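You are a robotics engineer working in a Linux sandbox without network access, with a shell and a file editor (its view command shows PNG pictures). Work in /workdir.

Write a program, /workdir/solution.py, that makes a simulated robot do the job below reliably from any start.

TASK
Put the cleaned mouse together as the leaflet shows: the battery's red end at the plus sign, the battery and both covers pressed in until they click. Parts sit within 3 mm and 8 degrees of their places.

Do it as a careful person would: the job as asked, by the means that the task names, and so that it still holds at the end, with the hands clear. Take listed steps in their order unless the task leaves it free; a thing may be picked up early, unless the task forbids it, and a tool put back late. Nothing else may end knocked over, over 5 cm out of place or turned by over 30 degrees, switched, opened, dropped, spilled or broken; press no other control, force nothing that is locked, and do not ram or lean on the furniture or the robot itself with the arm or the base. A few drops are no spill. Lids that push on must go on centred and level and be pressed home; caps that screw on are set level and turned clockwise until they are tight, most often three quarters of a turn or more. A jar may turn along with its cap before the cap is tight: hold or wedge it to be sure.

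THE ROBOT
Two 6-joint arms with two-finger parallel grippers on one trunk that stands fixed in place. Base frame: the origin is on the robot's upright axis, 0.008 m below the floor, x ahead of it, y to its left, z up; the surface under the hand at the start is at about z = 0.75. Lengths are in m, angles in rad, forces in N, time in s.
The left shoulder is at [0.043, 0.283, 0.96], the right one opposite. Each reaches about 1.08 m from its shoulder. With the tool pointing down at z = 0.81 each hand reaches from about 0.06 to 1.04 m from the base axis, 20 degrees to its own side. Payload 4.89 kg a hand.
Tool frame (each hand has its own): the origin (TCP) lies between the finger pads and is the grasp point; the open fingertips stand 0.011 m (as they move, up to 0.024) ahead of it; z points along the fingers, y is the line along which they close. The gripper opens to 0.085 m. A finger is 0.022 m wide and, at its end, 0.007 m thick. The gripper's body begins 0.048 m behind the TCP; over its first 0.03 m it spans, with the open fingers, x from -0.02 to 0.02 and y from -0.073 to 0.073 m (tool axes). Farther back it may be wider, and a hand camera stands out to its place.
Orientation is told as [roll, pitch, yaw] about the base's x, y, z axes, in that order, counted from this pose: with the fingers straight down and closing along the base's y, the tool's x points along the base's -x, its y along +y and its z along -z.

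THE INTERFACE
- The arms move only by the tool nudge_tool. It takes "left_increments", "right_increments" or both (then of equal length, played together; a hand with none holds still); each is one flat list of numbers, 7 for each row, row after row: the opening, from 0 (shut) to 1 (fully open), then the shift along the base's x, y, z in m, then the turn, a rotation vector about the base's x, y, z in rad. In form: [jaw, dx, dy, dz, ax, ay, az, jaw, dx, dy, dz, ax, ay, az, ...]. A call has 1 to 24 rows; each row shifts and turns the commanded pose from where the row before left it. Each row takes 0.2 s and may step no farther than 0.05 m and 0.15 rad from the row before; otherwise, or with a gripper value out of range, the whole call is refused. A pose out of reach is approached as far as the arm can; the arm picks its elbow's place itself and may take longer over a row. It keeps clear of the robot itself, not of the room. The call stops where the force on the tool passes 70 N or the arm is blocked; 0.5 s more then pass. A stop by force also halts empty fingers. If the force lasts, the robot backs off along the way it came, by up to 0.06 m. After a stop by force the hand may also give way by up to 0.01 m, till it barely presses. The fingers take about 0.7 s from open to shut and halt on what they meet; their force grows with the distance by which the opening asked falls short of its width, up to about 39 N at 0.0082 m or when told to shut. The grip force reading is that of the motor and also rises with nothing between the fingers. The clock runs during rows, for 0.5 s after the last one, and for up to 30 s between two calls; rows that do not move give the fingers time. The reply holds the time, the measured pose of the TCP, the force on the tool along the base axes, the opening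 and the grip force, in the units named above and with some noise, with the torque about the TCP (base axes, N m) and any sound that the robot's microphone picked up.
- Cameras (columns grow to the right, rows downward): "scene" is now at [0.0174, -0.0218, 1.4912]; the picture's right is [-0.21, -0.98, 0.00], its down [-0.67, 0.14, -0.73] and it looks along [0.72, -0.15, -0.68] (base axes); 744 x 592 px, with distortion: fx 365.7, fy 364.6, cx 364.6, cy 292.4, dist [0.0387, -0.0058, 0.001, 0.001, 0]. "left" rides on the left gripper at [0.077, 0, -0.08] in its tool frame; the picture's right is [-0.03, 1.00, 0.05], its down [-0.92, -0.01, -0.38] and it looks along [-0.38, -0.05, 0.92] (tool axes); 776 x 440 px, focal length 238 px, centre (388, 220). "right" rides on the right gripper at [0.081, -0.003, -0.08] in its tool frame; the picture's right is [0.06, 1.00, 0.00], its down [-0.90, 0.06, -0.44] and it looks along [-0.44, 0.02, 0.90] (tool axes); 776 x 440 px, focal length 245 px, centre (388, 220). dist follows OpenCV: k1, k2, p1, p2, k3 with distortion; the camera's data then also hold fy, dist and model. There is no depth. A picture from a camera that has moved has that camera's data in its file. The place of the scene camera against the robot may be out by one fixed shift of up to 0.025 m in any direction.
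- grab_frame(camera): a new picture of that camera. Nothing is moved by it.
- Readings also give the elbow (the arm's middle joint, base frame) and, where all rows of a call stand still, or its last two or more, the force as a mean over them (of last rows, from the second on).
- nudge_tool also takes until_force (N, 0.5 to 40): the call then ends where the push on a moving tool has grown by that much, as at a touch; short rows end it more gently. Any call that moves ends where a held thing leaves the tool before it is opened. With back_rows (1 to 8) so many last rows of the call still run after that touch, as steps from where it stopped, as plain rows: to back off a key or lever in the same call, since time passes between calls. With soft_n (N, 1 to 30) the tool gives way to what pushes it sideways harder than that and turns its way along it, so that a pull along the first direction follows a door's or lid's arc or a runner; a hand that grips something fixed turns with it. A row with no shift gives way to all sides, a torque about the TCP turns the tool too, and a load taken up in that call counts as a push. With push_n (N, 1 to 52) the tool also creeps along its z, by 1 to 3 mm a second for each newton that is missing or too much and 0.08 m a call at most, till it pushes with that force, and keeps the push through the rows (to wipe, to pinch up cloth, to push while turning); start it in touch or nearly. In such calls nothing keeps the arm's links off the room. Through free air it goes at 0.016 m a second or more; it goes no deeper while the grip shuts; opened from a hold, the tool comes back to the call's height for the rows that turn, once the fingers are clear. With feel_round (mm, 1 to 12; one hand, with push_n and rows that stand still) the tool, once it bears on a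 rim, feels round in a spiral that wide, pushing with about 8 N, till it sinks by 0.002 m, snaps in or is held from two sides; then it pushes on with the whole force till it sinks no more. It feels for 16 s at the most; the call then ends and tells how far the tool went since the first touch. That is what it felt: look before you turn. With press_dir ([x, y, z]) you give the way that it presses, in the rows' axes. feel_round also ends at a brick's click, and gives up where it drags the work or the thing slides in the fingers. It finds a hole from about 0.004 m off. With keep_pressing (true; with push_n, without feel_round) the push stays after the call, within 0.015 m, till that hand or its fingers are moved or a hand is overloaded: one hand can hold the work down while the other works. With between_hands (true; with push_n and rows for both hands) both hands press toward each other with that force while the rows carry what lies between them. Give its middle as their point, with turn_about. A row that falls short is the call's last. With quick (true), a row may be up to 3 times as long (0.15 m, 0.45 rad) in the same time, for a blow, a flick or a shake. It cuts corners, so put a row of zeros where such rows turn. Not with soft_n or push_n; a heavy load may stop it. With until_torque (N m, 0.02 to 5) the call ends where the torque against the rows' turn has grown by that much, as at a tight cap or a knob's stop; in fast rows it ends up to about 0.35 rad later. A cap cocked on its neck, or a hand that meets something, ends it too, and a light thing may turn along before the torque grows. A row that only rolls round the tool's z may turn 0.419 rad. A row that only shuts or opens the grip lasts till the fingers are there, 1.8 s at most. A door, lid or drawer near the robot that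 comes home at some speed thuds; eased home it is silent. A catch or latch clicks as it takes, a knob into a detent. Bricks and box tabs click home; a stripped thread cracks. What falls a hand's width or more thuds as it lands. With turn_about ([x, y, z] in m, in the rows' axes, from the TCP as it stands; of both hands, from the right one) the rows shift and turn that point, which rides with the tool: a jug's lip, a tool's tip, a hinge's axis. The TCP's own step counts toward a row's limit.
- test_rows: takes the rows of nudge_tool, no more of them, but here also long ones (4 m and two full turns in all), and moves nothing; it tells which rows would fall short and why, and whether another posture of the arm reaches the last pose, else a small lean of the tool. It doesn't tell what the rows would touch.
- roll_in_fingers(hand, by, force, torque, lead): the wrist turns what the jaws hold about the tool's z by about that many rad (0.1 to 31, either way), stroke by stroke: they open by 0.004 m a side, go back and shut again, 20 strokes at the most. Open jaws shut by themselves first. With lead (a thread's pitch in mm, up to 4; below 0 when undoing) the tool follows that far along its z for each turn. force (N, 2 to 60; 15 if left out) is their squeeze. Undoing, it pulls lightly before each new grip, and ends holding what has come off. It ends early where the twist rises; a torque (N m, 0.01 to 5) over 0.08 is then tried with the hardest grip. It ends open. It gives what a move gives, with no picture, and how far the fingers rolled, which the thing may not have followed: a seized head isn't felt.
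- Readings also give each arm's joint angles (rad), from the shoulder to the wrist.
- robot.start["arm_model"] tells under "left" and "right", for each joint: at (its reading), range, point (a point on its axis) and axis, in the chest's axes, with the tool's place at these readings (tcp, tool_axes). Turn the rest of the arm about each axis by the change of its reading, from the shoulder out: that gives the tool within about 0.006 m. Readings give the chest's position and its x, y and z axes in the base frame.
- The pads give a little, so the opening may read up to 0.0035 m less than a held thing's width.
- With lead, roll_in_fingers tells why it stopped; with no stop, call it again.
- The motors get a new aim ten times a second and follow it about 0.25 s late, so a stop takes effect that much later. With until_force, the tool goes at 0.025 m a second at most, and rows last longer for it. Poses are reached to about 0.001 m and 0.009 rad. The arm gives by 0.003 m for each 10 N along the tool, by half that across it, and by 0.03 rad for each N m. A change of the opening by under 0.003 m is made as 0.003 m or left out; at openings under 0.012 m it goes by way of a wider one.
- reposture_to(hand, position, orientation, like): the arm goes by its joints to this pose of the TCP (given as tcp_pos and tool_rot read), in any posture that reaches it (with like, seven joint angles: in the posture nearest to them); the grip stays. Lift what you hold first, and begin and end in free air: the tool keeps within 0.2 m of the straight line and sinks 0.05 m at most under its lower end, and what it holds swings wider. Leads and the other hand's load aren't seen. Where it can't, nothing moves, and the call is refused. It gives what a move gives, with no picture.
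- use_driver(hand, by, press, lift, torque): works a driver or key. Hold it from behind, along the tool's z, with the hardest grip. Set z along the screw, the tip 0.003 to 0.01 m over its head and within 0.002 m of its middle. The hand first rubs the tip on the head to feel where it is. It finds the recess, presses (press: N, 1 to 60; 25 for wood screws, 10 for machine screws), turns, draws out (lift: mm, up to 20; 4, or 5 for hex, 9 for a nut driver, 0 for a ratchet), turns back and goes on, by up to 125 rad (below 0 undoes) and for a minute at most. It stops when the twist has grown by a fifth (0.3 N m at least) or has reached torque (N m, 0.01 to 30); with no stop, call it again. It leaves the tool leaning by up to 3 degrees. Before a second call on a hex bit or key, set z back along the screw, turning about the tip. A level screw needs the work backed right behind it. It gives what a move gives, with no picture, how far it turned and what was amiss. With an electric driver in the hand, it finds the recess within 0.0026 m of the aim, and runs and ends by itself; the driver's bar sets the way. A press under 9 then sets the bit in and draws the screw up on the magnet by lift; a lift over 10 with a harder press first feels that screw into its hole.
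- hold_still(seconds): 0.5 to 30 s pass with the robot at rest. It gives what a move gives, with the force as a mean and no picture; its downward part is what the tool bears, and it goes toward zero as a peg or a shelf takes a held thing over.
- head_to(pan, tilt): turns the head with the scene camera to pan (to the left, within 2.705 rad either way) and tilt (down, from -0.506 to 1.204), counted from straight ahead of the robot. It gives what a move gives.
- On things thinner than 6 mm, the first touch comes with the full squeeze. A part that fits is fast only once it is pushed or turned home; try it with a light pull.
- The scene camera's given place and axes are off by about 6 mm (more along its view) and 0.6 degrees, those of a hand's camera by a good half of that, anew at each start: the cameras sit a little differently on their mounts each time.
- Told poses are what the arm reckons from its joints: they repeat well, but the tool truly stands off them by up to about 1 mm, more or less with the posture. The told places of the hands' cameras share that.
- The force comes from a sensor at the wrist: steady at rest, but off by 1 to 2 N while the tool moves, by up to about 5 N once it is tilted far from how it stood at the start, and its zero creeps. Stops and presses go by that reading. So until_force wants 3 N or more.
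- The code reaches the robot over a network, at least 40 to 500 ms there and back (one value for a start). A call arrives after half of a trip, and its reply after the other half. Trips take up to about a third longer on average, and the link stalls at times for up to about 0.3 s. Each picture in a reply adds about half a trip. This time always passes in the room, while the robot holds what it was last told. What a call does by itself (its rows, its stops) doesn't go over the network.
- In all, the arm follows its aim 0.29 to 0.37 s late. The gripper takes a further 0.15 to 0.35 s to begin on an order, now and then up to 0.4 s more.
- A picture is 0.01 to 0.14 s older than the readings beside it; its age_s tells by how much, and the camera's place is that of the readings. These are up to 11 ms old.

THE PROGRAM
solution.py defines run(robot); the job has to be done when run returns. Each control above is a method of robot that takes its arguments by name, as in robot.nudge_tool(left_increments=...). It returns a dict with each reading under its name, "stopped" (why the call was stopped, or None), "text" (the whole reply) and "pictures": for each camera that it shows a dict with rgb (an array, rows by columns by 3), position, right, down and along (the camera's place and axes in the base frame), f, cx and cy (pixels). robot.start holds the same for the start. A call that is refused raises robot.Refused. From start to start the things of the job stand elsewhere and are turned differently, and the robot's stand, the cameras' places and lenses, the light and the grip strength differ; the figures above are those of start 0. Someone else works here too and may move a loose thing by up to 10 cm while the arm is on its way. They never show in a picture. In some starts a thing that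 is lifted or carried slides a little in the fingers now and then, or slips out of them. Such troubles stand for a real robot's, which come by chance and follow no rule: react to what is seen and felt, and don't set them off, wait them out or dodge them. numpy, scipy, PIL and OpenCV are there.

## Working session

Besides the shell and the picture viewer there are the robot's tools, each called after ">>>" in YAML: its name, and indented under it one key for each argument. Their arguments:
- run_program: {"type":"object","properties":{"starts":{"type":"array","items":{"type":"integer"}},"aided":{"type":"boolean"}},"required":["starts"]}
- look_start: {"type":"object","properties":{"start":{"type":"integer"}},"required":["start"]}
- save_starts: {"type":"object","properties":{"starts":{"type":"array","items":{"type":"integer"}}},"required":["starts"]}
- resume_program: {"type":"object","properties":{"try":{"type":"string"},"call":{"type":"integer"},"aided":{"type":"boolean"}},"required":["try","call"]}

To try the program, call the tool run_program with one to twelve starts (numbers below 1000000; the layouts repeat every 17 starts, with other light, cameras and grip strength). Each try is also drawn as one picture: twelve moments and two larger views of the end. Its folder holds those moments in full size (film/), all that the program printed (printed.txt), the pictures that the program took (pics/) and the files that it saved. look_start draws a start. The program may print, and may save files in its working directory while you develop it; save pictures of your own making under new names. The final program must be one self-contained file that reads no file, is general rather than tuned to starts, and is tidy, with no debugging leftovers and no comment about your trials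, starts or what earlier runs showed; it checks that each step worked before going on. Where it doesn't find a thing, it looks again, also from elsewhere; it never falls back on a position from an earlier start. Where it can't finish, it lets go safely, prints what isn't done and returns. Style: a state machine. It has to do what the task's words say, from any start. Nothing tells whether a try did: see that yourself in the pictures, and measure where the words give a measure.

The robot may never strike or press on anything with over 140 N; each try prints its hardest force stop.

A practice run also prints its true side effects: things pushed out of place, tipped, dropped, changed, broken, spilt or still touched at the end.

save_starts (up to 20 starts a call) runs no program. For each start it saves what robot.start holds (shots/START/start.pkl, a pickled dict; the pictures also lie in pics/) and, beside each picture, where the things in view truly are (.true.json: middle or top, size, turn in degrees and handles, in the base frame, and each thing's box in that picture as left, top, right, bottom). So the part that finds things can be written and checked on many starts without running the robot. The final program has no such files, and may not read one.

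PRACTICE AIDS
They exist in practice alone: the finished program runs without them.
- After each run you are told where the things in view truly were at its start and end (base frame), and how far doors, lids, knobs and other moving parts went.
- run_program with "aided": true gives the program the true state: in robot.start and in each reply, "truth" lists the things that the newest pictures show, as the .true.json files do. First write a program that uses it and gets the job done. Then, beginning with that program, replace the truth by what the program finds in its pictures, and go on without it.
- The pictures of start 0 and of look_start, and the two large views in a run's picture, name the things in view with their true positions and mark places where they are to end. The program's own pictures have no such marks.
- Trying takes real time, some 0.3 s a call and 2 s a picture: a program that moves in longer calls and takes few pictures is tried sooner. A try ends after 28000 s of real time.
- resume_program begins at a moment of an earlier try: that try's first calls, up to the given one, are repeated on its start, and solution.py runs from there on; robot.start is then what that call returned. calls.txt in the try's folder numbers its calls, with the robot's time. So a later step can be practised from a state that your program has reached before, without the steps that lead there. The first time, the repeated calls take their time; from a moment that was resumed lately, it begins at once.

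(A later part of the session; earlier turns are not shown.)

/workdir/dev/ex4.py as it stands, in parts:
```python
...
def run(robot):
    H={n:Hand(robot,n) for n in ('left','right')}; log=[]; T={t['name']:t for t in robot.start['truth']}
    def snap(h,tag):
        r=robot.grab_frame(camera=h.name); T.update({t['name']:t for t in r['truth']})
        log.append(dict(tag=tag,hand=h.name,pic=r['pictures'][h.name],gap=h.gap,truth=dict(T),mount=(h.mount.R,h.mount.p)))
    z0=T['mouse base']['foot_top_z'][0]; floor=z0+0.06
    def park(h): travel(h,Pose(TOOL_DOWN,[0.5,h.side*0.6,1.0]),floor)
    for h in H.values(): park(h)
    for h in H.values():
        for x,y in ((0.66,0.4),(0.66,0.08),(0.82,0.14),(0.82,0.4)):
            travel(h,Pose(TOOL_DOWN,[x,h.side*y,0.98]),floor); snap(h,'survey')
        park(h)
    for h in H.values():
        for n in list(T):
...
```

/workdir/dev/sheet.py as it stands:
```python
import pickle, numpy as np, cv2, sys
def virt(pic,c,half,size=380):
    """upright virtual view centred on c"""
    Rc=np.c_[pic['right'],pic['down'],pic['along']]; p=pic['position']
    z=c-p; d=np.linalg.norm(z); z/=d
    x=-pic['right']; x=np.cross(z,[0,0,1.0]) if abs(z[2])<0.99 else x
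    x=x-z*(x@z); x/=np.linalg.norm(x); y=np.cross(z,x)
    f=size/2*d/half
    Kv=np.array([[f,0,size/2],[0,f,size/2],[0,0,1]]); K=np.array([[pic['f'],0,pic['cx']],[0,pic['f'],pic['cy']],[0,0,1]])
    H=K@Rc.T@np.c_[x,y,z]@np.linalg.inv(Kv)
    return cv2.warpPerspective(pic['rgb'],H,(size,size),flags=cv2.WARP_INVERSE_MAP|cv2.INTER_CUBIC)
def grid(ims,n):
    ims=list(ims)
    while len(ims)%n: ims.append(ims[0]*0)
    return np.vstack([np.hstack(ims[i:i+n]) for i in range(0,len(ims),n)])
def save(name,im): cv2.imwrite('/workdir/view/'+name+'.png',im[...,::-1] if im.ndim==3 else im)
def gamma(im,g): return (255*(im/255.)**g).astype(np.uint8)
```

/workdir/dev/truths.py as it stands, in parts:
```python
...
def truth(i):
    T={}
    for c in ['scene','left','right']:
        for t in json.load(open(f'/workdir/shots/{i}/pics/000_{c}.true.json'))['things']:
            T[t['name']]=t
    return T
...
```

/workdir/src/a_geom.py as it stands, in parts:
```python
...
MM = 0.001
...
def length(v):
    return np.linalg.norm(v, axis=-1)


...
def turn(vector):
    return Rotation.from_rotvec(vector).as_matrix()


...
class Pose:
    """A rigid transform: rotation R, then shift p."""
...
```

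>>> run_program:
  starts: [17,18,19,20,21,22,23,24,25]
  aided: true

```text
start 17: the program ran to its end; ended at 123 s after 83 calls; force stops 0; side effects: none; picture: runs/006_start17/film.png
truly, at the start (base frame, m): mouse base middle [0.816, -0.137, 0.757], turned 177.0 degrees; circuit board middle [0.758, 0.025, 0.76], turned -76.0 degrees; scroll wheel middle [0.942, -0.043, 0.76], turned -154.0 degrees; mouse receiver middle [0.761, -0.094, 0.76], turned -150.0 degrees; mouse battery middle [0.796, -0.054, 0.757], turned -36.0 degrees; button cover middle [0.856, -0.327, 0.763], turned -161.0 degrees; palm cover middle [0.675, -0.27, 0.763], turned 112.0 degrees; parts rest middle [0.814, 0.153, 0.757], turned -42.0 degrees
truly, at the end (base frame, m): mouse base middle [0.816, -0.137, 0.757], turned 177.0 degrees; circuit board middle [0.758, 0.025, 0.76], turned -76.0 degrees; scroll wheel middle [0.942, -0.043, 0.76], turned -154.0 degrees; mouse receiver middle [0.761, -0.094, 0.76], turned -150.0 degrees; mouse battery middle [0.895, -0.047, 0.757], turned 14.0 degrees; button cover middle [0.856, -0.327, 0.763], turned -161.0 degrees; palm cover middle [0.675, -0.27, 0.763], turned 112.0 degrees

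start 18: the program ran to its end; ended at 117 s after 81 calls; force stops 0; side effects: none; picture: runs/006_start18/film.png
truly, at the start (base frame, m): mouse base middle [0.876, 0.162, 0.742], turned 31.0 degrees; circuit board middle [0.735, 0.556, 0.745], turned 137.0 degrees; scroll wheel middle [0.644, 0.385, 0.745], turned 14.0 degrees; mouse receiver middle [0.954, 0.447, 0.745], turned -9.0 degrees; mouse battery middle [0.785, 0.288, 0.741], turned 68.0 degrees; button cover middle [0.845, -0.105, 0.748], turned 109.0 degrees; palm cover middle [0.731, -0.083, 0.748], turned 162.0 degrees; parts rest middle [0.759, 0.391, 0.742], turned 74.0 degrees
truly, at the end (base frame, m): mouse base middle [0.876, 0.162, 0.742], turned 31.0 degrees; circuit board middle [0.807, 0.547, 0.745], turned 110.0 degrees; scroll wheel middle [0.644, 0.385, 0.745], turned 14.0 degrees; mouse receiver middle [0.954, 0.447, 0.745], turned -9.0 degrees; mouse battery middle [0.785, 0.288, 0.741], turned 68.0 degrees; button cover middle [0.845, -0.105, 0.748], turned 109.0 degrees; palm cover middle [0.731, -0.083, 0.748], turned 162.0 degrees; parts rest middle [0.759, 0.391, 0.742], turned 74.0 degrees

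start 19: the program ran to its end; ended at 157 s after 82 calls; force stops 0; side effects: none; picture: runs/006_start19/film.png
truly, at the start (base frame, m): mouse base middle [0.859, -0.245, 0.752], turned -172.0 degrees; circuit board middle [0.933, 0.088, 0.756], turned 133.0 degrees; scroll wheel middle [0.88, -0.08, 0.756], turned -20.0 degrees; mouse receiver middle [0.745, -0.123, 0.755], turned -137.0 degrees; mouse battery middle [0.901, -0.152, 0.752], turned -57.0 degrees; button cover middle [0.923, -0.531, 0.759], turned -17.0 degrees; palm cover middle [0.757, -0.38, 0.759], turned -85.0 degrees; parts rest middle [0.831, 0.111, 0.753], turned -102.0 degrees
truly, at the end (base frame, m): mouse base middle [0.859, -0.245, 0.752], turned -172.0 degrees; circuit board middle [0.933, 0.088, 0.756], turned 133.0 degrees; scroll wheel middle [0.88, -0.08, 0.756], turned -20.0 degrees; mouse receiver middle [0.745, -0.123, 0.755], turned -137.0 degrees; mouse battery middle [0.901, -0.152, 0.752], turned -57.0 degrees; button cover middle [0.923, -0.531, 0.759], turned -17.0 degrees; palm cover middle [0.757, -0.38, 0.759], turned -85.0 degrees

start 20: the program ran to its end; ended at 141 s after 84 calls; force stops 0; side effects: none; picture: runs/006_start20/film.png
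truly, at the start (base frame, m): mouse base middle [0.74, 0.116, 0.745], turned 41.0 degrees; circuit board middle [0.743, 0.449, 0.763], turned -25.0 degrees; scroll wheel middle [0.859, 0.141, 0.749], turned -43.0 degrees; mouse receiver middle [0.894, 0.086, 0.748], turned -132.0 degrees; mouse battery middle [0.737, 0.307, 0.757], turned -123.0 degrees; button cover middle [0.774, -0.093, 0.752], turned -133.0 degrees; palm cover middle [0.982, -0.234, 0.752], turned 94.0 degrees; parts rest middle [0.748, 0.371, 0.746], turned -46.0 degrees
truly, at the end (base frame, m): mouse base middle [0.74, 0.116, 0.745], turned 41.0 degrees; circuit board middle [0.743, 0.449, 0.763], turned -25.0 degrees; scroll wheel middle [0.859, 0.141, 0.749], turned -43.0 degrees; mouse receiver middle [0.894, 0.086, 0.748], turned -132.0 degrees; mouse battery middle [0.737, 0.307, 0.757], turned -123.0 degrees; button cover middle [0.774, -0.093, 0.752], turned -133.0 degrees; palm cover middle [1.036, -0.221, 0.752], turned 90.0 degrees; parts rest middle [0.748, 0.371, 0.746], turned -46.0 degrees

start 21: the program ran to its end; ended at 137 s after 81 calls; force stops 0; side effects: none; picture: runs/006_start21/film.png
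truly, at the start (base frame, m): mouse base middle [0.9, -0.166, 0.742], turned 161.0 degrees; circuit board middle [0.745, 0.218, 0.746], turned -122.0 degrees; scroll wheel middle [0.699, -0.097, 0.746], turned 55.0 degrees; mouse receiver middle [0.865, 0.213, 0.745], turned -134.0 degrees; mouse battery middle [0.733, 0.017, 0.759], turned 35.0 degrees; button cover middle [0.934, -0.347, 0.749], turned 47.0 degrees; palm cover middle [0.669, -0.223, 0.749], turned -130.0 degrees; parts rest middle [0.751, 0.061, 0.743], turned -71.0 degrees
truly, at the end (base frame, m): mouse base middle [0.9, -0.166, 0.742], turned 161.0 degrees; circuit board middle [0.745, 0.218, 0.746], turned -122.0 degrees; scroll wheel middle [0.699, -0.097, 0.746], turned 55.0 degrees; mouse receiver middle [0.865, 0.213, 0.745], turned -134.0 degrees; mouse battery middle [0.733, 0.017, 0.759], turned 35.0 degrees; button cover middle [0.934, -0.347, 0.749], turned 47.0 degrees; palm cover middle [0.669, -0.223, 0.749], turned -130.0 degrees

start 22: the program ran to its end; ended at 131 s after 84 calls; force stops 0; side effects: none; picture: runs/006_start22/film.png
truly, at the start (base frame, m): mouse base middle [0.675, -0.018, 0.746], turned -68.0 degrees; circuit board middle [0.897, 0.263, 0.75], turned 52.0 degrees; scroll wheel middle [0.805, -0.015, 0.75], turned -15.0 degrees; mouse receiver middle [0.711, 0.076, 0.749], turned -26.0 degrees; mouse battery middle [0.89, -0.043, 0.746], turned -120.0 degrees; button cover middle [0.808, -0.289, 0.752], turned 17.0 degrees; palm cover middle [0.752, -0.106, 0.753], turned 43.0 degrees; parts rest middle [0.796, 0.173, 0.747], turned -71.0 degrees
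truly, at the end (base frame, m): mouse base middle [0.675, -0.018, 0.746], turned -68.0 degrees; circuit board middle [0.897, 0.263, 0.75], turned 52.0 degrees; scroll wheel middle [0.869, 0.03, 0.748], turned 107.0 degrees; mouse receiver middle [0.711, 0.076, 0.749], turned -26.0 degrees; mouse battery middle [0.89, -0.043, 0.746], turned -120.0 degrees; button cover middle [0.808, -0.289, 0.752], turned 17.0 degrees; palm cover middle [0.752, -0.106, 0.753], turned 43.0 degrees

start 23: the program ran to its end; ended at 173 s after 83 calls; force stops 0; side effects: none; picture: runs/006_start23/film.png
truly, at the start (base frame, m): mouse base middle [0.891, 0.082, 0.743], turned 48.0 degrees; circuit board middle [0.819, 0.196, 0.746], turned 161.0 degrees; scroll wheel middle [0.755, 0.101, 0.747], turned 170.0 degrees; mouse receiver middle [1.038, 0.299, 0.746], turned -65.0 degrees; mouse battery middle [1.01, 0.331, 0.743], turned 137.0 degrees; button cover middle [0.869, -0.118, 0.749], turned -38.0 degrees; palm cover middle [0.95, -0.282, 0.75], turned 60.0 degrees; parts rest middle [0.911, 0.296, 0.744], turned -92.0 degrees
truly, at the end (base frame, m): mouse base middle [0.812, 0.076, 0.743], turned 49.0 degrees; circuit board middle [0.819, 0.196, 0.746], turned 161.0 degrees; scroll wheel middle [0.755, 0.101, 0.747], turned 170.0 degrees; mouse receiver middle [1.038, 0.299, 0.746], turned -65.0 degrees; mouse battery middle [1.01, 0.331, 0.743], turned 137.0 degrees; button cover middle [0.869, -0.118, 0.749], turned -38.0 degrees; palm cover middle [0.95, -0.282, 0.75], turned 60.0 degrees

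start 24: the program ran to its end; ended at 145 s after 84 calls; force stops 0; side effects: none; picture: runs/006_start24/film.png
truly, at the start (base frame, m): mouse base middle [0.746, -0.079, 0.747], turned 147.0 degrees; circuit board middle [0.693, 0.216, 0.768], turned 109.0 degrees; scroll wheel middle [0.77, 0.028, 0.751], turned -67.0 degrees; mouse receiver middle [0.743, 0.094, 0.75], turned 167.0 degrees; mouse battery middle [0.916, 0.114, 0.747], turned -24.0 degrees; button cover middle [0.908, -0.309, 0.754], turned 57.0 degrees; palm cover middle [0.818, -0.205, 0.754], turned -90.0 degrees; parts rest middle [0.656, 0.252, 0.748], turned -98.0 degrees
truly, at the end (base frame, m): mouse base middle [0.746, -0.079, 0.747], turned 147.0 degrees; circuit board middle [0.693, 0.216, 0.768], turned 109.0 degrees; scroll wheel middle [0.77, 0.028, 0.751], turned -67.0 degrees; mouse receiver middle [0.743, 0.094, 0.75], turned 167.0 degrees; mouse battery middle [0.916, 0.114, 0.747], turned -24.0 degrees; button cover middle [0.908, -0.309, 0.754], turned 57.0 degrees; palm cover middle [0.907, -0.216, 0.754], turned -79.0 degrees

start 25: the program ran to its end; ended at 137 s after 84 calls; force stops 0; side effects: none; picture: runs/006_start25/film.png
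truly, at the start (base frame, m): mouse base middle [0.758, -0.169, 0.745], turned -173.0 degrees; circuit board middle [0.934, 0.123, 0.764], turned -160.0 degrees; scroll wheel middle [0.701, 0.137, 0.749], turned 59.0 degrees; mouse receiver middle [0.771, -0.036, 0.748], turned -25.0 degrees; mouse battery middle [0.904, -0.081, 0.745], turned -161.0 degrees; button cover middle [0.814, -0.502, 0.751], turned 57.0 degrees; palm cover middle [0.861, -0.281, 0.752], turned -137.0 degrees
truly, at the end (base frame, m): mouse base middle [0.758, -0.169, 0.745], turned -173.0 degrees; circuit board middle [0.934, 0.123, 0.764], turned -160.0 degrees; scroll wheel middle [0.701, 0.137, 0.749], turned 59.0 degrees; mouse receiver middle [0.771, -0.036, 0.748], turned -25.0 degrees; mouse battery middle [0.904, -0.081, 0.745], turned -161.0 degrees; button cover middle [0.814, -0.502, 0.751], turned 57.0 degrees; palm cover middle [0.861, -0.281, 0.752], turned -137.0 degrees
```

>>> run_program:
  starts: [26,27,28,29,30,31,32,33]
  aided: true

```text
start 26: the program ran to its end; ended at 131 s after 83 calls; force stops 0; side effects: none; picture: runs/007_start26/film.png
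truly, at the start (base frame, m): mouse base middle [0.775, 0.183, 0.756], turned -97.0 degrees; circuit board middle [0.569, 0.319, 0.758], turned -106.0 degrees; scroll wheel middle [0.877, 0.171, 0.759], turned -117.0 degrees; mouse receiver middle [0.908, 0.254, 0.759], turned -136.0 degrees; mouse battery middle [0.779, 0.259, 0.762], turned -104.0 degrees; button cover middle [0.904, -0.099, 0.762], turned -121.0 degrees; palm cover middle [0.793, -0.085, 0.762], turned -83.0 degrees; parts rest middle [0.676, 0.415, 0.756], turned -137.0 degrees
truly, at the end (base frame, m): mouse base middle [0.775, 0.183, 0.756], turned -97.0 degrees; circuit board middle [0.569, 0.319, 0.758], turned -106.0 degrees; scroll wheel middle [0.877, 0.171, 0.759], turned -117.0 degrees; mouse receiver middle [0.908, 0.254, 0.759], turned -136.0 degrees; mouse battery middle [0.779, 0.259, 0.762], turned -104.0 degrees; button cover middle [0.904, -0.099, 0.762], turned -121.0 degrees; palm cover middle [0.793, -0.085, 0.762], turned -83.0 degrees; parts rest middle [0.676, 0.415, 0.756], turned -137.0 degrees

start 27: the program ran to its end; ended at 130 s after 84 calls; force stops 0; side effects: none; picture: runs/007_start27/film.png
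truly, at the start (base frame, m): mouse base middle [0.878, 0.016, 0.748], turned -40.0 degrees; circuit board middle [0.708, 0.196, 0.751], turned 176.0 degrees; scroll wheel middle [0.809, -0.128, 0.751], turned -63.0 degrees; mouse receiver middle [0.725, -0.087, 0.751], turned 142.0 degrees; mouse battery middle [0.845, 0.059, 0.76], turned 150.0 degrees; button cover middle [0.621, -0.228, 0.754], turned 132.0 degrees; palm cover middle [0.815, -0.349, 0.754], turned 174.0 degrees; parts rest middle [0.841, 0.208, 0.748], turned -71.0 degrees
truly, at the end (base frame, m): mouse base middle [0.878, 0.016, 0.748], turned -40.0 degrees; circuit board middle [0.642, 0.193, 0.751], turned 178.0 degrees; scroll wheel middle [0.809, -0.128, 0.751], turned -63.0 degrees; mouse receiver middle [0.725, -0.087, 0.751], turned 142.0 degrees; mouse battery middle [0.845, 0.059, 0.76], turned 150.0 degrees; button cover middle [0.621, -0.228, 0.754], turned 132.0 degrees; palm cover middle [0.815, -0.349, 0.754], turned 174.0 degrees

start 28: the program ran to its end; ended at 128 s after 82 calls; force stops 0; side effects: none; picture: runs/007_start28/film.png
truly, at the start (base frame, m): mouse base middle [0.841, 0.262, 0.752], turned 157.0 degrees; circuit board middle [0.657, 0.258, 0.756], turned 69.0 degrees; scroll wheel middle [0.642, 0.317, 0.756], turned 86.0 degrees; mouse receiver middle [0.757, 0.613, 0.755], turned -133.0 degrees; mouse battery middle [0.85, 0.425, 0.752], turned -92.0 degrees; button cover middle [0.787, 0.152, 0.759], turned 36.0 degrees; palm cover middle [0.809, -0.008, 0.759], turned 77.0 degrees; parts rest middle [0.701, 0.466, 0.753], turned -131.0 degrees
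truly, at the end (base frame, m): mouse base middle [0.841, 0.262, 0.752], turned 157.0 degrees; circuit board middle [0.657, 0.258, 0.756], turned 69.0 degrees; scroll wheel middle [0.642, 0.317, 0.756], turned 86.0 degrees; mouse battery middle [0.85, 0.425, 0.752], turned -92.0 degrees; button cover middle [0.787, 0.152, 0.759], turned 36.0 degrees; palm cover middle [0.809, -0.008, 0.759], turned 77.0 degrees; parts rest middle [0.701, 0.466, 0.753], turned -131.0 degrees

start 29: the program ran to its end; ended at 122 s after 82 calls; force stops 0; side effects: none; picture: runs/007_start29/film.png
truly, at the start (base frame, m): mouse base middle [0.898, 0.114, 0.74], turned -96.0 degrees; circuit board middle [0.882, 0.382, 0.743], turned -157.0 degrees; scroll wheel middle [0.883, 0.517, 0.743], turned 71.0 degrees; mouse receiver middle [0.803, 0.169, 0.742], turned 32.0 degrees; mouse battery middle [0.63, 0.336, 0.754], turned 103.0 degrees; button cover middle [0.697, 0.213, 0.745], turned 132.0 degrees; palm cover middle [0.726, -0.039, 0.746], turned -6.0 degrees; parts rest middle [0.636, 0.345, 0.74], turned -57.0 degrees
truly, at the end (base frame, m): mouse base middle [0.898, 0.114, 0.74], turned -96.0 degrees; circuit board middle [0.882, 0.382, 0.743], turned -157.0 degrees; scroll wheel middle [0.883, 0.517, 0.743], turned 71.0 degrees; mouse receiver middle [0.803, 0.169, 0.742], turned 32.0 degrees; mouse battery middle [0.63, 0.336, 0.754], turned 103.0 degrees; button cover middle [0.697, 0.213, 0.745], turned 132.0 degrees; palm cover middle [0.726, -0.039, 0.746], turned -6.0 degrees; parts rest middle [0.636, 0.345, 0.74], turned -57.0 degrees

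start 30: the program ran to its end; ended at 113 s after 81 calls; force stops 0; side effects: none; picture: runs/007_start30/film.png
truly, at the start (base frame, m): mouse base middle [0.831, -0.323, 0.754], turned -115.0 degrees; circuit board middle [0.78, -0.411, 0.757], turned -20.0 degrees; scroll wheel middle [0.993, -0.042, 0.758], turned -5.0 degrees; mouse receiver middle [0.935, -0.259, 0.757], turned 79.0 degrees; mouse battery middle [0.831, -0.005, 0.77], turned 154.0 degrees; button cover middle [0.854, -0.504, 0.76], turned 60.0 degrees; palm cover middle [0.681, -0.422, 0.761], turned -131.0 degrees; parts rest middle [0.826, 0.001, 0.755], turned -106.0 degrees
truly, at the end (base frame, m): mouse base middle [0.831, -0.323, 0.754], turned -115.0 degrees; circuit board middle [0.78, -0.411, 0.757], turned -20.0 degrees; scroll wheel middle [0.993, -0.042, 0.758], turned -5.0 degrees; mouse receiver middle [0.935, -0.259, 0.757], turned 79.0 degrees; mouse battery middle [0.831, -0.005, 0.77], turned 154.0 degrees; button cover middle [0.854, -0.504, 0.76], turned 60.0 degrees; palm cover middle [0.681, -0.422, 0.761], turned -131.0 degrees

start 31: the program ran to its end; ended at 117 s after 82 calls; force stops 0; side effects: none; picture: runs/007_start31/film.png
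truly, at the start (base frame, m): mouse base middle [0.849, -0.157, 0.742], turned -73.0 degrees; circuit board middle [0.823, 0.126, 0.746], turned 85.0 degrees; scroll wheel middle [0.846, -0.031, 0.746], turned 44.0 degrees; mouse receiver middle [0.955, 0.271, 0.745], turned 13.0 degrees; mouse battery middle [1.017, 0.067, 0.742], turned -63.0 degrees; button cover middle [0.928, -0.511, 0.749], turned 8.0 degrees; palm cover middle [0.862, -0.281, 0.749], turned -42.0 degrees; parts rest middle [0.922, 0.128, 0.743], turned -97.0 degrees
truly, at the end (base frame, m): mouse base middle [0.849, -0.157, 0.742], turned -73.0 degrees; circuit board middle [0.823, 0.126, 0.746], turned 85.0 degrees; scroll wheel middle [0.846, -0.031, 0.746], turned 44.0 degrees; mouse battery middle [1.017, 0.067, 0.742], turned -63.0 degrees; button cover middle [0.928, -0.511, 0.749], turned 8.0 degrees; palm cover middle [0.862, -0.281, 0.749], turned -42.0 degrees

start 32: the program ran to its end; ended at 135 s after 84 calls; force stops 0; side effects: none; picture: runs/007_start32/film.png
truly, at the start (base frame, m): mouse base middle [0.729, 0.046, 0.74], turned 83.0 degrees; circuit board middle [0.697, 0.187, 0.743], turned 33.0 degrees; scroll wheel middle [0.827, 0.056, 0.744], turned 89.0 degrees; mouse receiver middle [0.714, 0.385, 0.743], turned 107.0 degrees; mouse battery middle [0.929, 0.101, 0.74], turned 113.0 degrees; button cover middle [0.797, -0.075, 0.746], turned 80.0 degrees; palm cover middle [0.898, -0.165, 0.747], turned 94.0 degrees; parts rest middle [0.85, 0.318, 0.741], turned -110.0 degrees
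truly, at the end (base frame, m): mouse base middle [0.729, 0.046, 0.74], turned 83.0 degrees; circuit board middle [0.697, 0.187, 0.743], turned 33.0 degrees; scroll wheel middle [0.827, 0.056, 0.744], turned 89.0 degrees; mouse receiver middle [0.714, 0.385, 0.743], turned 107.0 degrees; mouse battery middle [0.929, 0.101, 0.74], turned 113.0 degrees; button cover middle [0.797, -0.075, 0.746], turned 80.0 degrees; palm cover middle [0.898, -0.165, 0.747], turned 94.0 degrees

start 33: the program ran to its end; ended at 135 s after 82 calls; force stops 0; side effects: none; picture: runs/007_start33/film.png
truly, at the start (base frame, m): mouse base middle [0.725, -0.091, 0.759], turned 92.0 degrees; circuit board middle [0.972, 0.254, 0.762], turned 167.0 degrees; scroll wheel middle [0.875, -0.119, 0.763], turned -77.0 degrees; mouse receiver middle [0.727, 0.16, 0.762], turned 164.0 degrees; mouse battery middle [0.873, -0.026, 0.758], turned -102.0 degrees; button cover middle [0.685, -0.425, 0.765], turned -173.0 degrees; palm cover middle [0.793, -0.239, 0.766], turned -55.0 degrees; parts rest middle [0.919, 0.155, 0.759], turned -69.0 degrees
truly, at the end (base frame, m): mouse base middle [0.725, -0.091, 0.759], turned 92.0 degrees; circuit board middle [0.972, 0.254, 0.762], turned 167.0 degrees; scroll wheel middle [0.875, -0.119, 0.763], turned -77.0 degrees; mouse receiver middle [0.727, 0.16, 0.762], turned 164.0 degrees; mouse battery middle [0.873, -0.026, 0.758], turned -102.0 degrees; button cover middle [0.685, -0.425, 0.765], turned -173.0 degrees; palm cover middle [0.793, -0.239, 0.766], turned -55.0 degrees
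```

View /workdir/runs/006_start22/film.png

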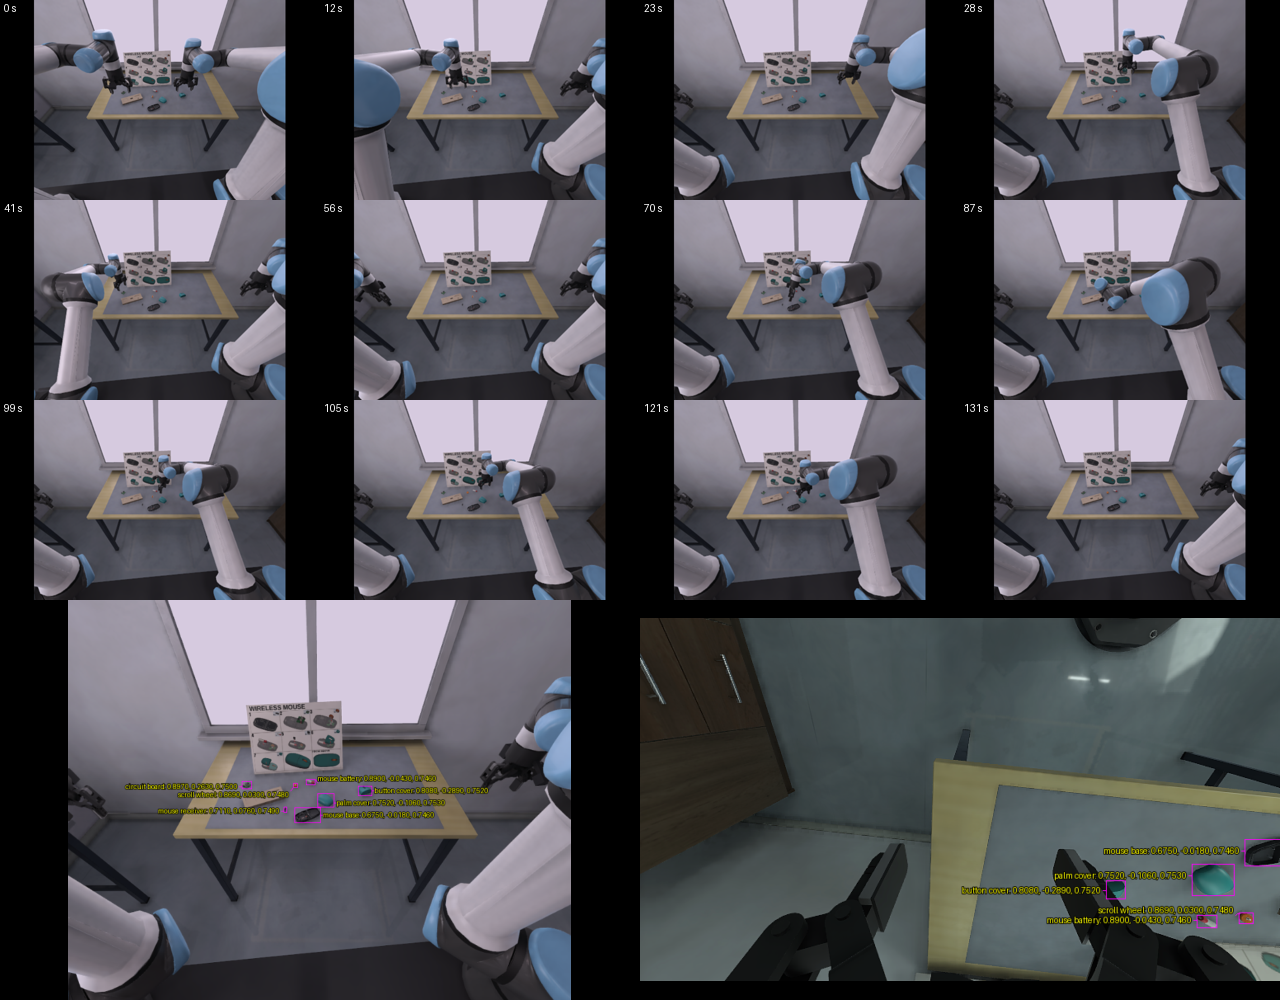

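```bash
cd /workdir && export OMP_NUM_THREADS=1 OPENBLAS_NUM_THREADS=1
du -sh runs; df -h /workdir | tail -1; cat > dev/data.py <<'E'
import pickle,glob,sys,numpy as np
sys.path.insert(0,'/workdir/dev')
def log(s):
    return pickle.load(open(glob.glob(f'/workdir/runs/00[67]_start{s}/log.pkl')[0],'rb'))
E
python3 - <<'E'
import sys; sys.path.insert(0,'dev')
from data import *
for s in range(17,34):
    L=log(s); prev=L[0]['truth']
    print(s,len(L),{k:L[-1]['truth']['leaflet'][k] for k in ('centre','size','yaw','tilt','foot_top_z')} if 'leaflet' in L[-1]['truth'] else None)
    for i,l in enumerate(L):
        for n,t in l['truth'].items():
            if n in prev and np.linalg.norm(np.subtract(t['centre'],prev[n]['centre']))>0.002: print('   moved',n,'at',i,l['tag'],l['hand'],prev[n]['centre'],t['centre'],t['tilt'],t['size'])
        prev=l['truth']
E
cat runs/00[67]*/printed.txt
```

```text
1.3G	runs
/dev/vda        252G  2.9G   79G   4% /
17 36 {'centre': [1.127, -0.162, 0.873], 'size': [0.389, 0.178, 0.246], 'yaw': -99.0, 'tilt': 0, 'foot_top_z': [0.75, 0.996]}
   moved mouse battery at 8 circuit board left [0.796, -0.054, 0.757] [0.872, -0.047, 0.757] 161 [0.047, 0.013, 0.013]
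   moved mouse battery at 9 circuit board left [0.872, -0.047, 0.757] [0.895, -0.047, 0.757] 126 [0.047, 0.013, 0.013]
18 36 {'centre': [1.101, 0.155, 0.863], 'size': [0.407, 0.187, 0.257], 'yaw': -78.0, 'tilt': 0, 'foot_top_z': [0.734, 0.992]}
   moved circuit board at 18 circuit board left [0.735, 0.556, 0.745] [0.807, 0.547, 0.745] 0 [0.034, 0.036, 0.021]
19 36 {'centre': [1.059, -0.179, 0.873], 'size': [0.406, 0.186, 0.256], 'yaw': -92.0, 'tilt': 0, 'foot_top_z': [0.745, 1.001]}
20 36 {'centre': [1.16, 0.179, 0.875], 'size': [0.435, 0.199, 0.275], 'yaw': -70.0, 'tilt': 0, 'foot_top_z': [0.737, 1.012]}
   moved palm cover at 34 palm cover right [0.982, -0.234, 0.752] [1.036, -0.221, 0.752] 0 [0.068, 0.062, 0.03]
21 36 {'centre': [1.151, -0.107, 0.873], 'size': [0.44, 0.202, 0.278], 'yaw': -85.0, 'tilt': 0, 'foot_top_z': [0.734, 1.012]}
22 36 {'centre': [1.082, 0.01, 0.883], 'size': [0.453, 0.208, 0.286], 'yaw': -90.0, 'tilt': 0, 'foot_top_z': [0.74, 1.026]}
   moved scroll wheel at 25 scroll wheel right [0.805, -0.015, 0.75] [0.87, 0.03, 0.748] 55 [0.02, 0.018, 0.02]
23 36 {'centre': [1.199, -0.032, 0.866], 'size': [0.412, 0.189, 0.26], 'yaw': -102.0, 'tilt': 0, 'foot_top_z': [0.736, 0.996]}
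   moved mouse base at 9 calib left [0.891, 0.082, 0.743] [0.812, 0.076, 0.743] 0 [0.116, 0.058, 0.014]
24 36 {'centre': [1.117, 0.055, 0.875], 'size': [0.431, 0.198, 0.272], 'yaw': -76.0, 'tilt': 0, 'foot_top_z': [0.739, 1.012]}
   moved palm cover at 24 calib right [0.818, -0.205, 0.754] [0.873, -0.212, 0.754] 0 [0.069, 0.063, 0.03]
   moved palm cover at 25 calib right [0.873, -0.212, 0.754] [0.907, -0.216, 0.754] 0 [0.069, 0.063, 0.03]
25 36 {'centre': [1.111, -0.144, 0.881], 'size': [0.452, 0.207, 0.285], 'yaw': -118.0, 'tilt': 0, 'foot_top_z': [0.738, 1.023]}
26 36 {'centre': [1.051, 0.329, 0.882], 'size': [0.423, 0.194, 0.267], 'yaw': -81.0, 'tilt': 0, 'foot_top_z': [0.748, 1.015]}
27 36 {'centre': [1.128, -0.086, 0.877], 'size': [0.433, 0.199, 0.274], 'yaw': -90.0, 'tilt': 0, 'foot_top_z': [0.74, 1.014]}
   moved circuit board at 19 circuit board left [0.708, 0.196, 0.751] [0.642, 0.193, 0.751] 0 [0.034, 0.036, 0.021]
28 36 {'centre': [1.077, 0.287, 0.874], 'size': [0.411, 0.188, 0.259], 'yaw': -70.0, 'tilt': 0, 'foot_top_z': [0.745, 1.004]}
29 36 {'centre': [1.111, 0.26, 0.868], 'size': [0.428, 0.196, 0.27], 'yaw': -88.0, 'tilt': 0, 'foot_top_z': [0.733, 1.003]}
30 36 {'centre': [1.075, -0.325, 0.872], 'size': [0.396, 0.182, 0.25], 'yaw': -97.0, 'tilt': 0, 'foot_top_z': [0.747, 0.997]}
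31 36 {'centre': [1.181, -0.105, 0.865], 'size': [0.411, 0.188, 0.259], 'yaw': -91.0, 'tilt': 0, 'foot_top_z': [0.735, 0.994]}
32 36 {'centre': [1.093, 0.137, 0.865], 'size': [0.419, 0.192, 0.264], 'yaw': -74.0, 'tilt': 0, 'foot_top_z': [0.732, 0.997]}
33 36 {'centre': [1.101, -0.085, 0.883], 'size': [0.419, 0.192, 0.265], 'yaw': -105.0, 'tilt': 0, 'foot_top_z': [0.751, 1.016]}
```

```bash
cd /workdir && export OMP_NUM_THREADS=1 OPENBLAS_NUM_THREADS=1 && python3 - <<'E'
import sys; sys.path.insert(0,'dev')
from data import *
from sheet import *
L=log(22)
save('a',grid([l['pic']['rgb'] for l in L if l['tag']=='survey'],2))
save('b',grid([cv2.resize(l['pic']['rgb'],None,fx=0.5,fy=0.5,interpolation=cv2.INTER_AREA) for l in L if l['tag']!='survey'],4))
E
```

```text
(no output)
```

View /workdir/view/a.png

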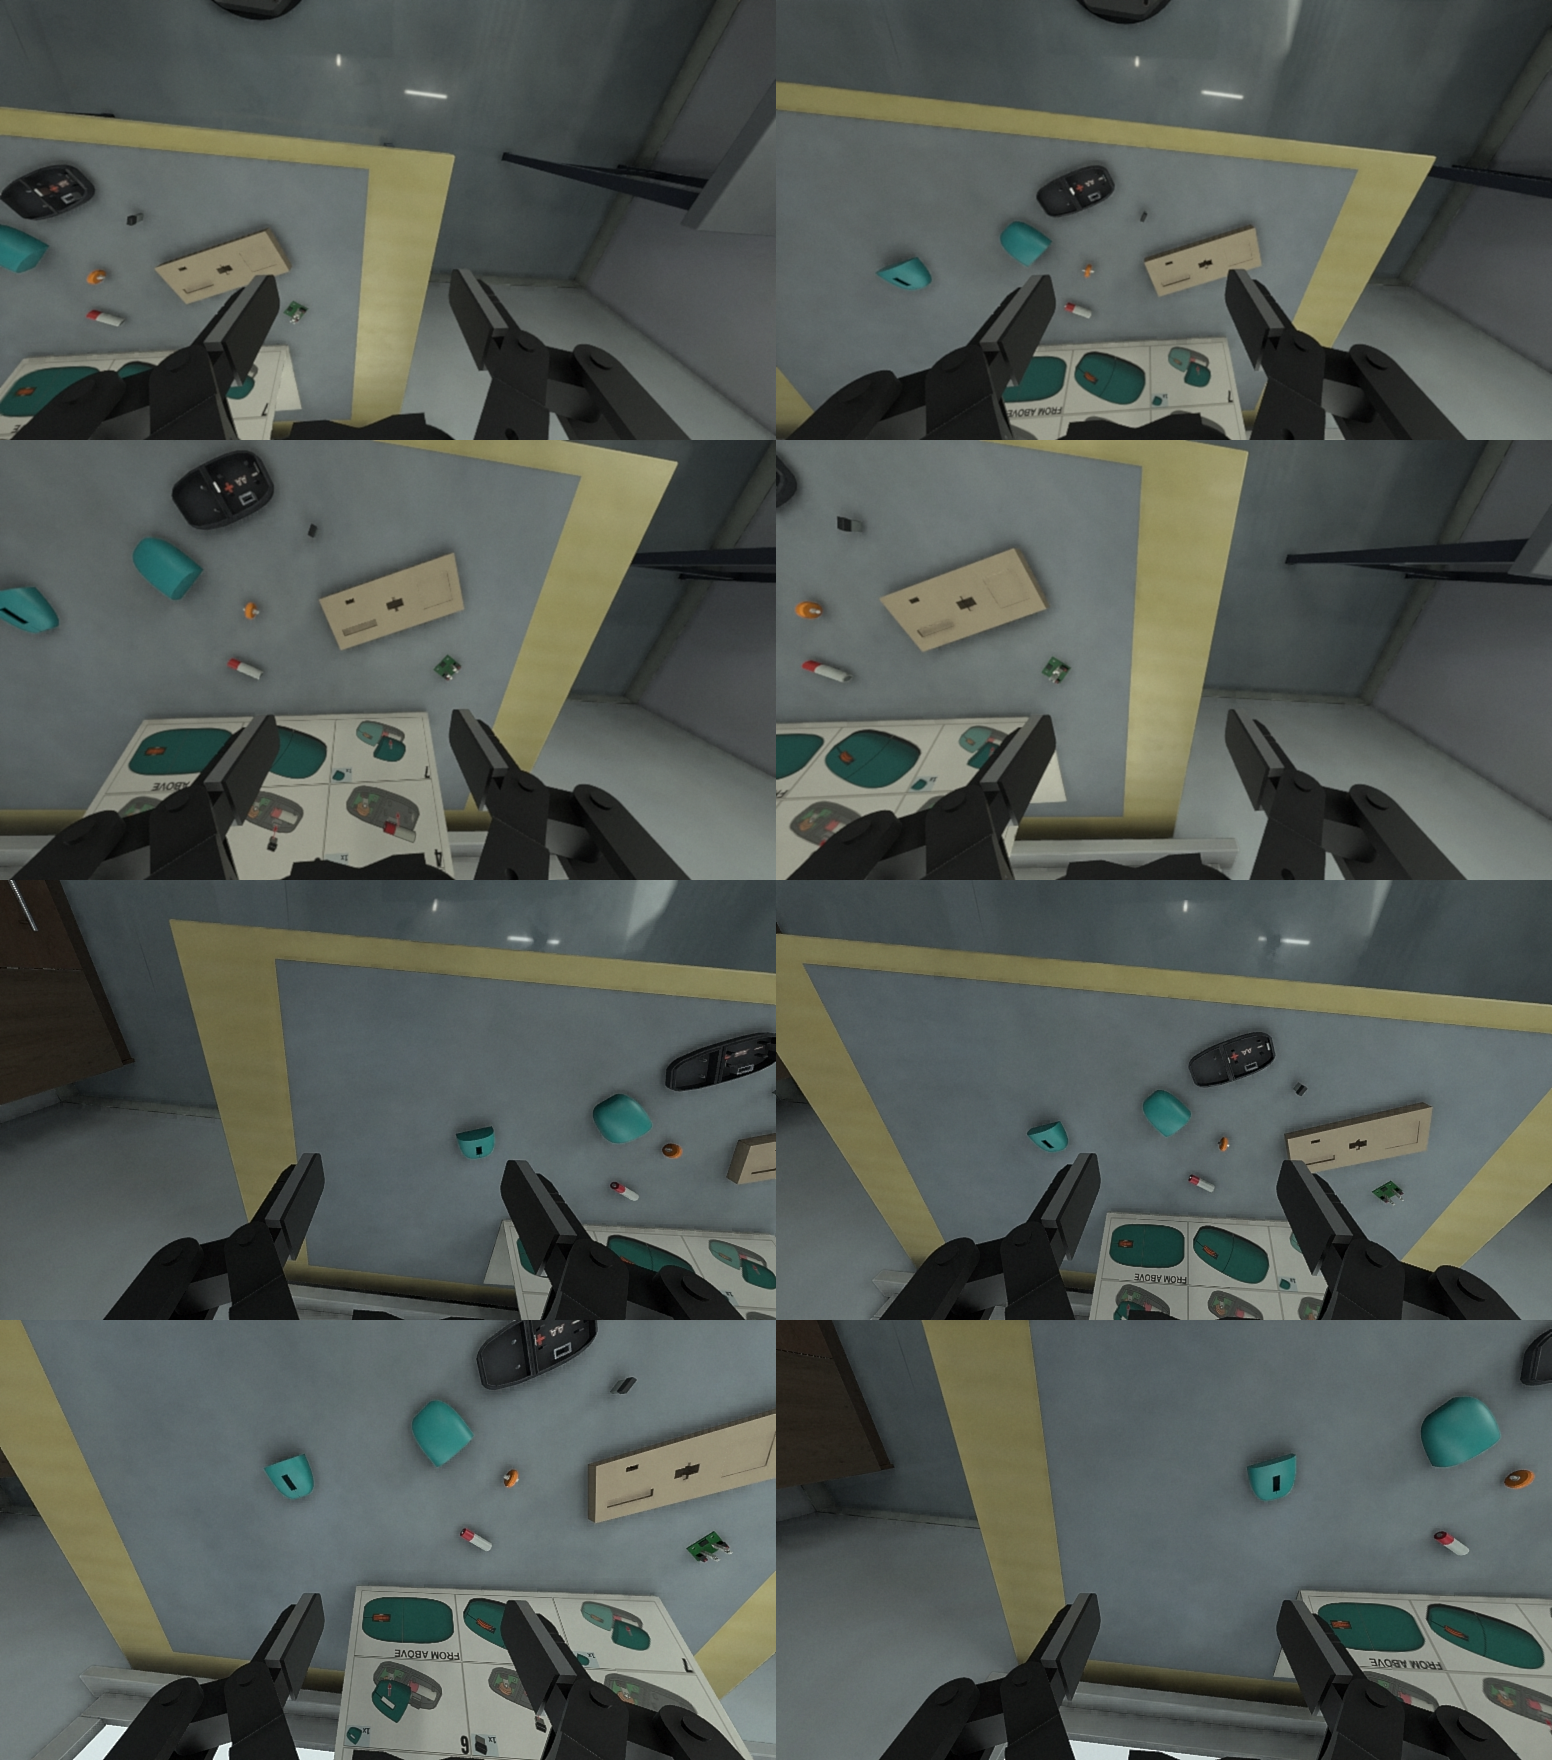

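View /workdir/view/b.png

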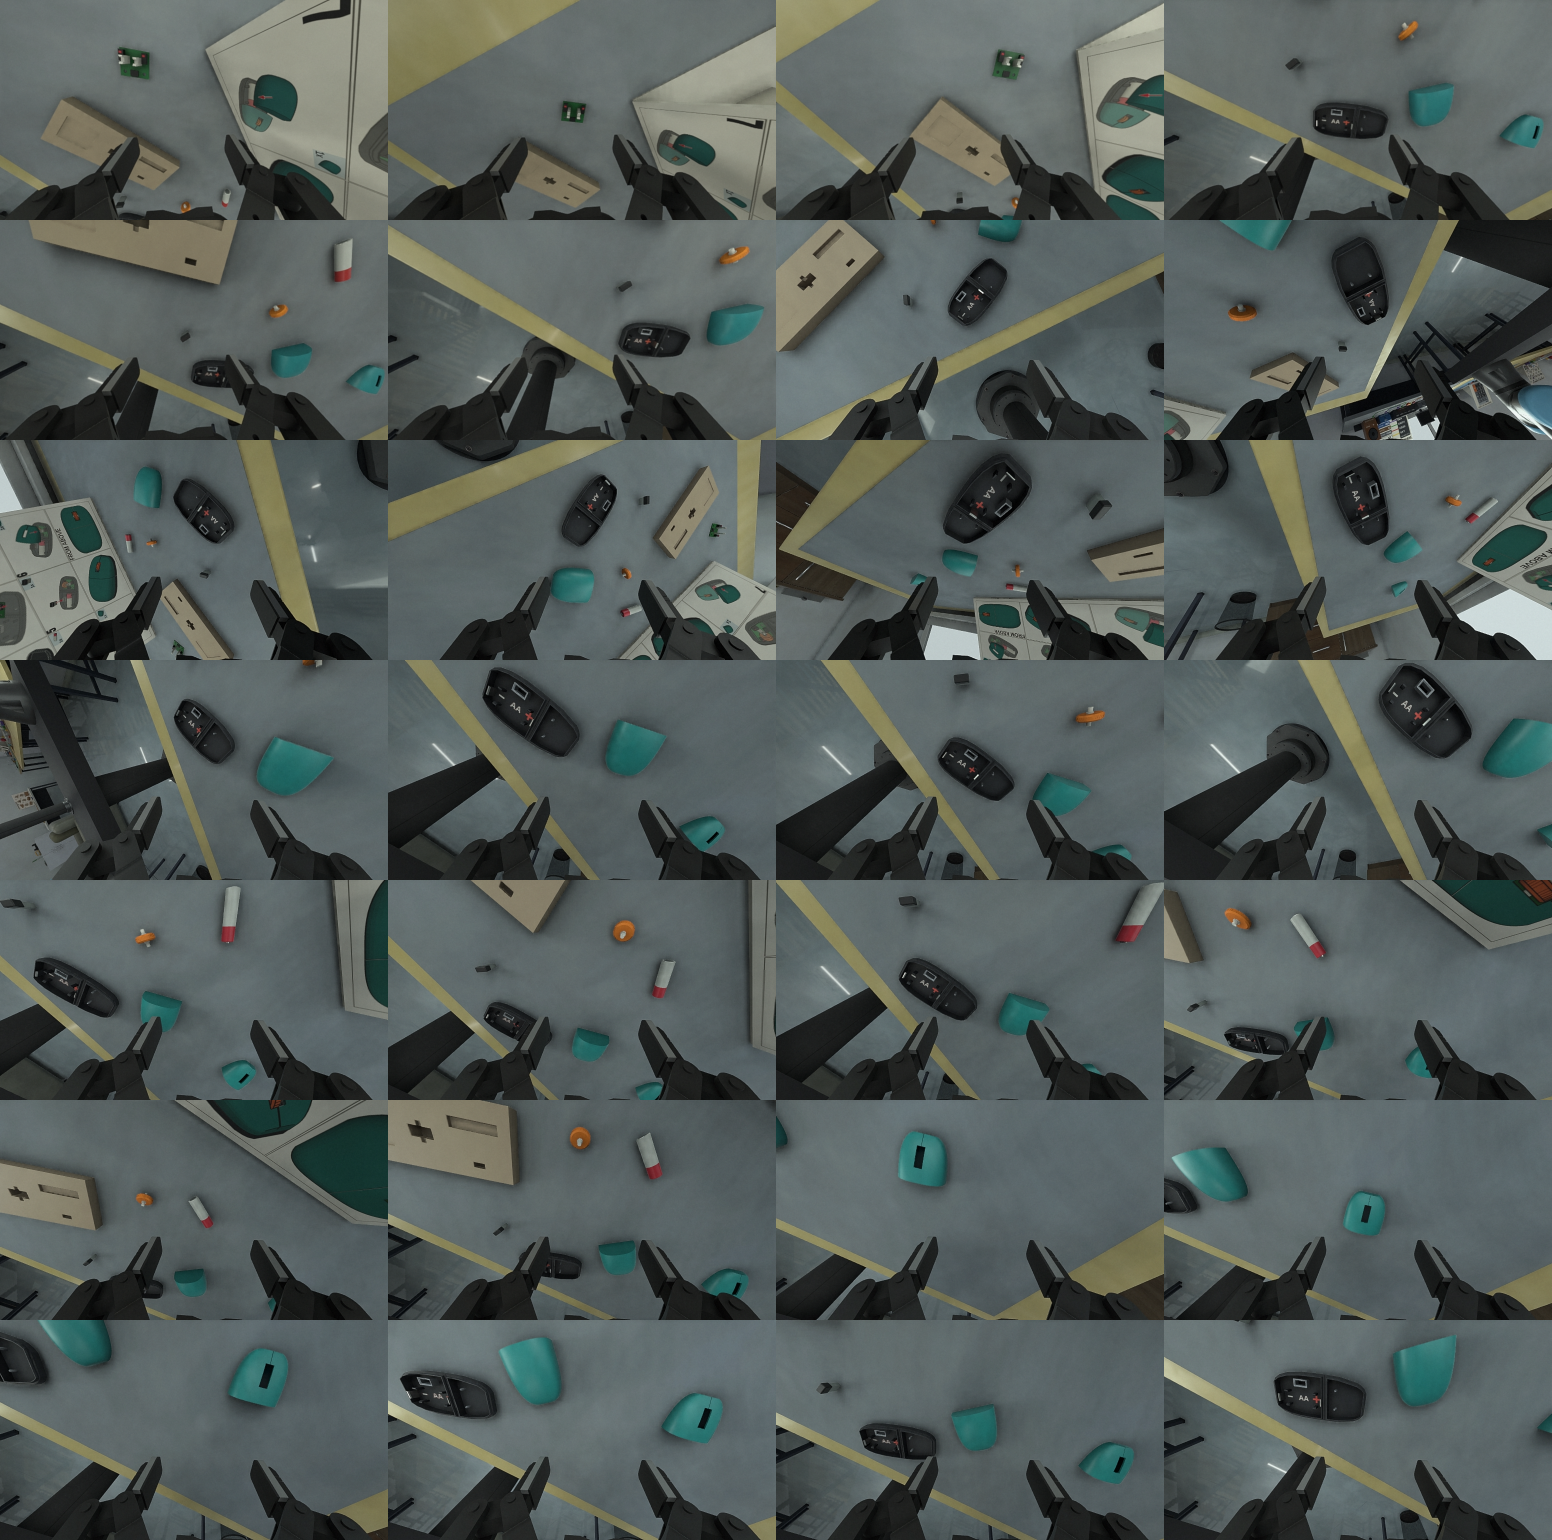

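```bash
cd /workdir && export OMP_NUM_THREADS=1 OPENBLAS_NUM_THREADS=1 && python3 - <<'E'
import sys; sys.path.insert(0,'dev')
from data import *
from sheet import *
exec(open('src/a_geom.py').read())
def proj(pic,P):
    q=(P-pic['position'])@np.c_[pic['right'],pic['down'],pic['along']]; return (q[...,:2]/q[...,2:]*pic['f']+[pic['cx']-.5,pic['cy']-.5]).astype(np.float32)
ims=[]
for s in (22,19,30,26):
    L=log(s); t=L[-1]['truth']['leaflet']; k=t['size'][0]/0.42
    P=Pose(turn(Z*np.radians(t['yaw'])),[*t['centre'][:2],t['foot_top_z'][0]])
    xs,zs=np.meshgrid(np.arange(-230,230,0.6),np.arange(150,-20,-0.6))
    W=P(np.stack([xs,-96+zs*96/265,zs],-1)*MM*k)
    best=max([l for l in L if l['tag']=='survey'],key=lambda l:-length(l['pic']['position']-P.p))
    im=cv2.remap(best['pic']['rgb'],proj(best['pic'],W),None,cv2.INTER_CUBIC)
    for x in range(-200,201,50): cv2.line(im,(int((x+230)/.6),0),(int((x+230)/.6),300),(255,0,255),1)
    for z in range(0,150,25): cv2.line(im,(0,int((150-z)/.6)),(800,int((150-z)/.6)),(255,0,255),1)
    ims.append(im)
for s in (22,18,20,29):
    L=log(s); t=L[-1]['truth']['parts rest']; k=t['size'][0]/0.197; print(t,L[-1]['truth']['mouse base']['size'])
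    P=Pose(turn(Z*np.radians(t['yaw'])),[*t['centre'][:2],t['foot_top_z'][1]])
    xs,zs=np.meshgrid(np.arange(-230,230,0.6),np.arange(150,-20,-0.6))
    W=P(np.stack([xs*.6,(zs-65)*.6,0*zs],-1)*MM*k)
    best=max([l for l in L if l['tag']=='survey'],key=lambda l:-length(l['pic']['position']-P.p+[0.08,0,0]))
    ims.append(cv2.remap(best['pic']['rgb'],proj(best['pic'],W),None,cv2.INTER_CUBIC))
save('a',grid(ims,2))
E
```

```text
{'name': 'parts rest', 'centre': [0.796, 0.173, 0.747], 'size': [0.182, 0.074, 0.015], 'yaw': -71.0, 'tilt': 0, 'foot_top_z': [0.74, 0.755]} [0.108, 0.054, 0.013]
{'name': 'parts rest', 'centre': [0.759, 0.391, 0.742], 'size': [0.198, 0.081, 0.016], 'yaw': 74.0, 'tilt': 180, 'foot_top_z': [0.734, 0.75]} [0.117, 0.059, 0.015]
{'name': 'parts rest', 'centre': [0.748, 0.371, 0.746], 'size': [0.21, 0.086, 0.017], 'yaw': -46.0, 'tilt': 0, 'foot_top_z': [0.737, 0.755]} [0.124, 0.062, 0.016]
{'name': 'parts rest', 'centre': [0.636, 0.345, 0.74], 'size': [0.185, 0.076, 0.015], 'yaw': -57.0, 'tilt': 0, 'foot_top_z': [0.733, 0.748]} [0.11, 0.055, 0.014]
```

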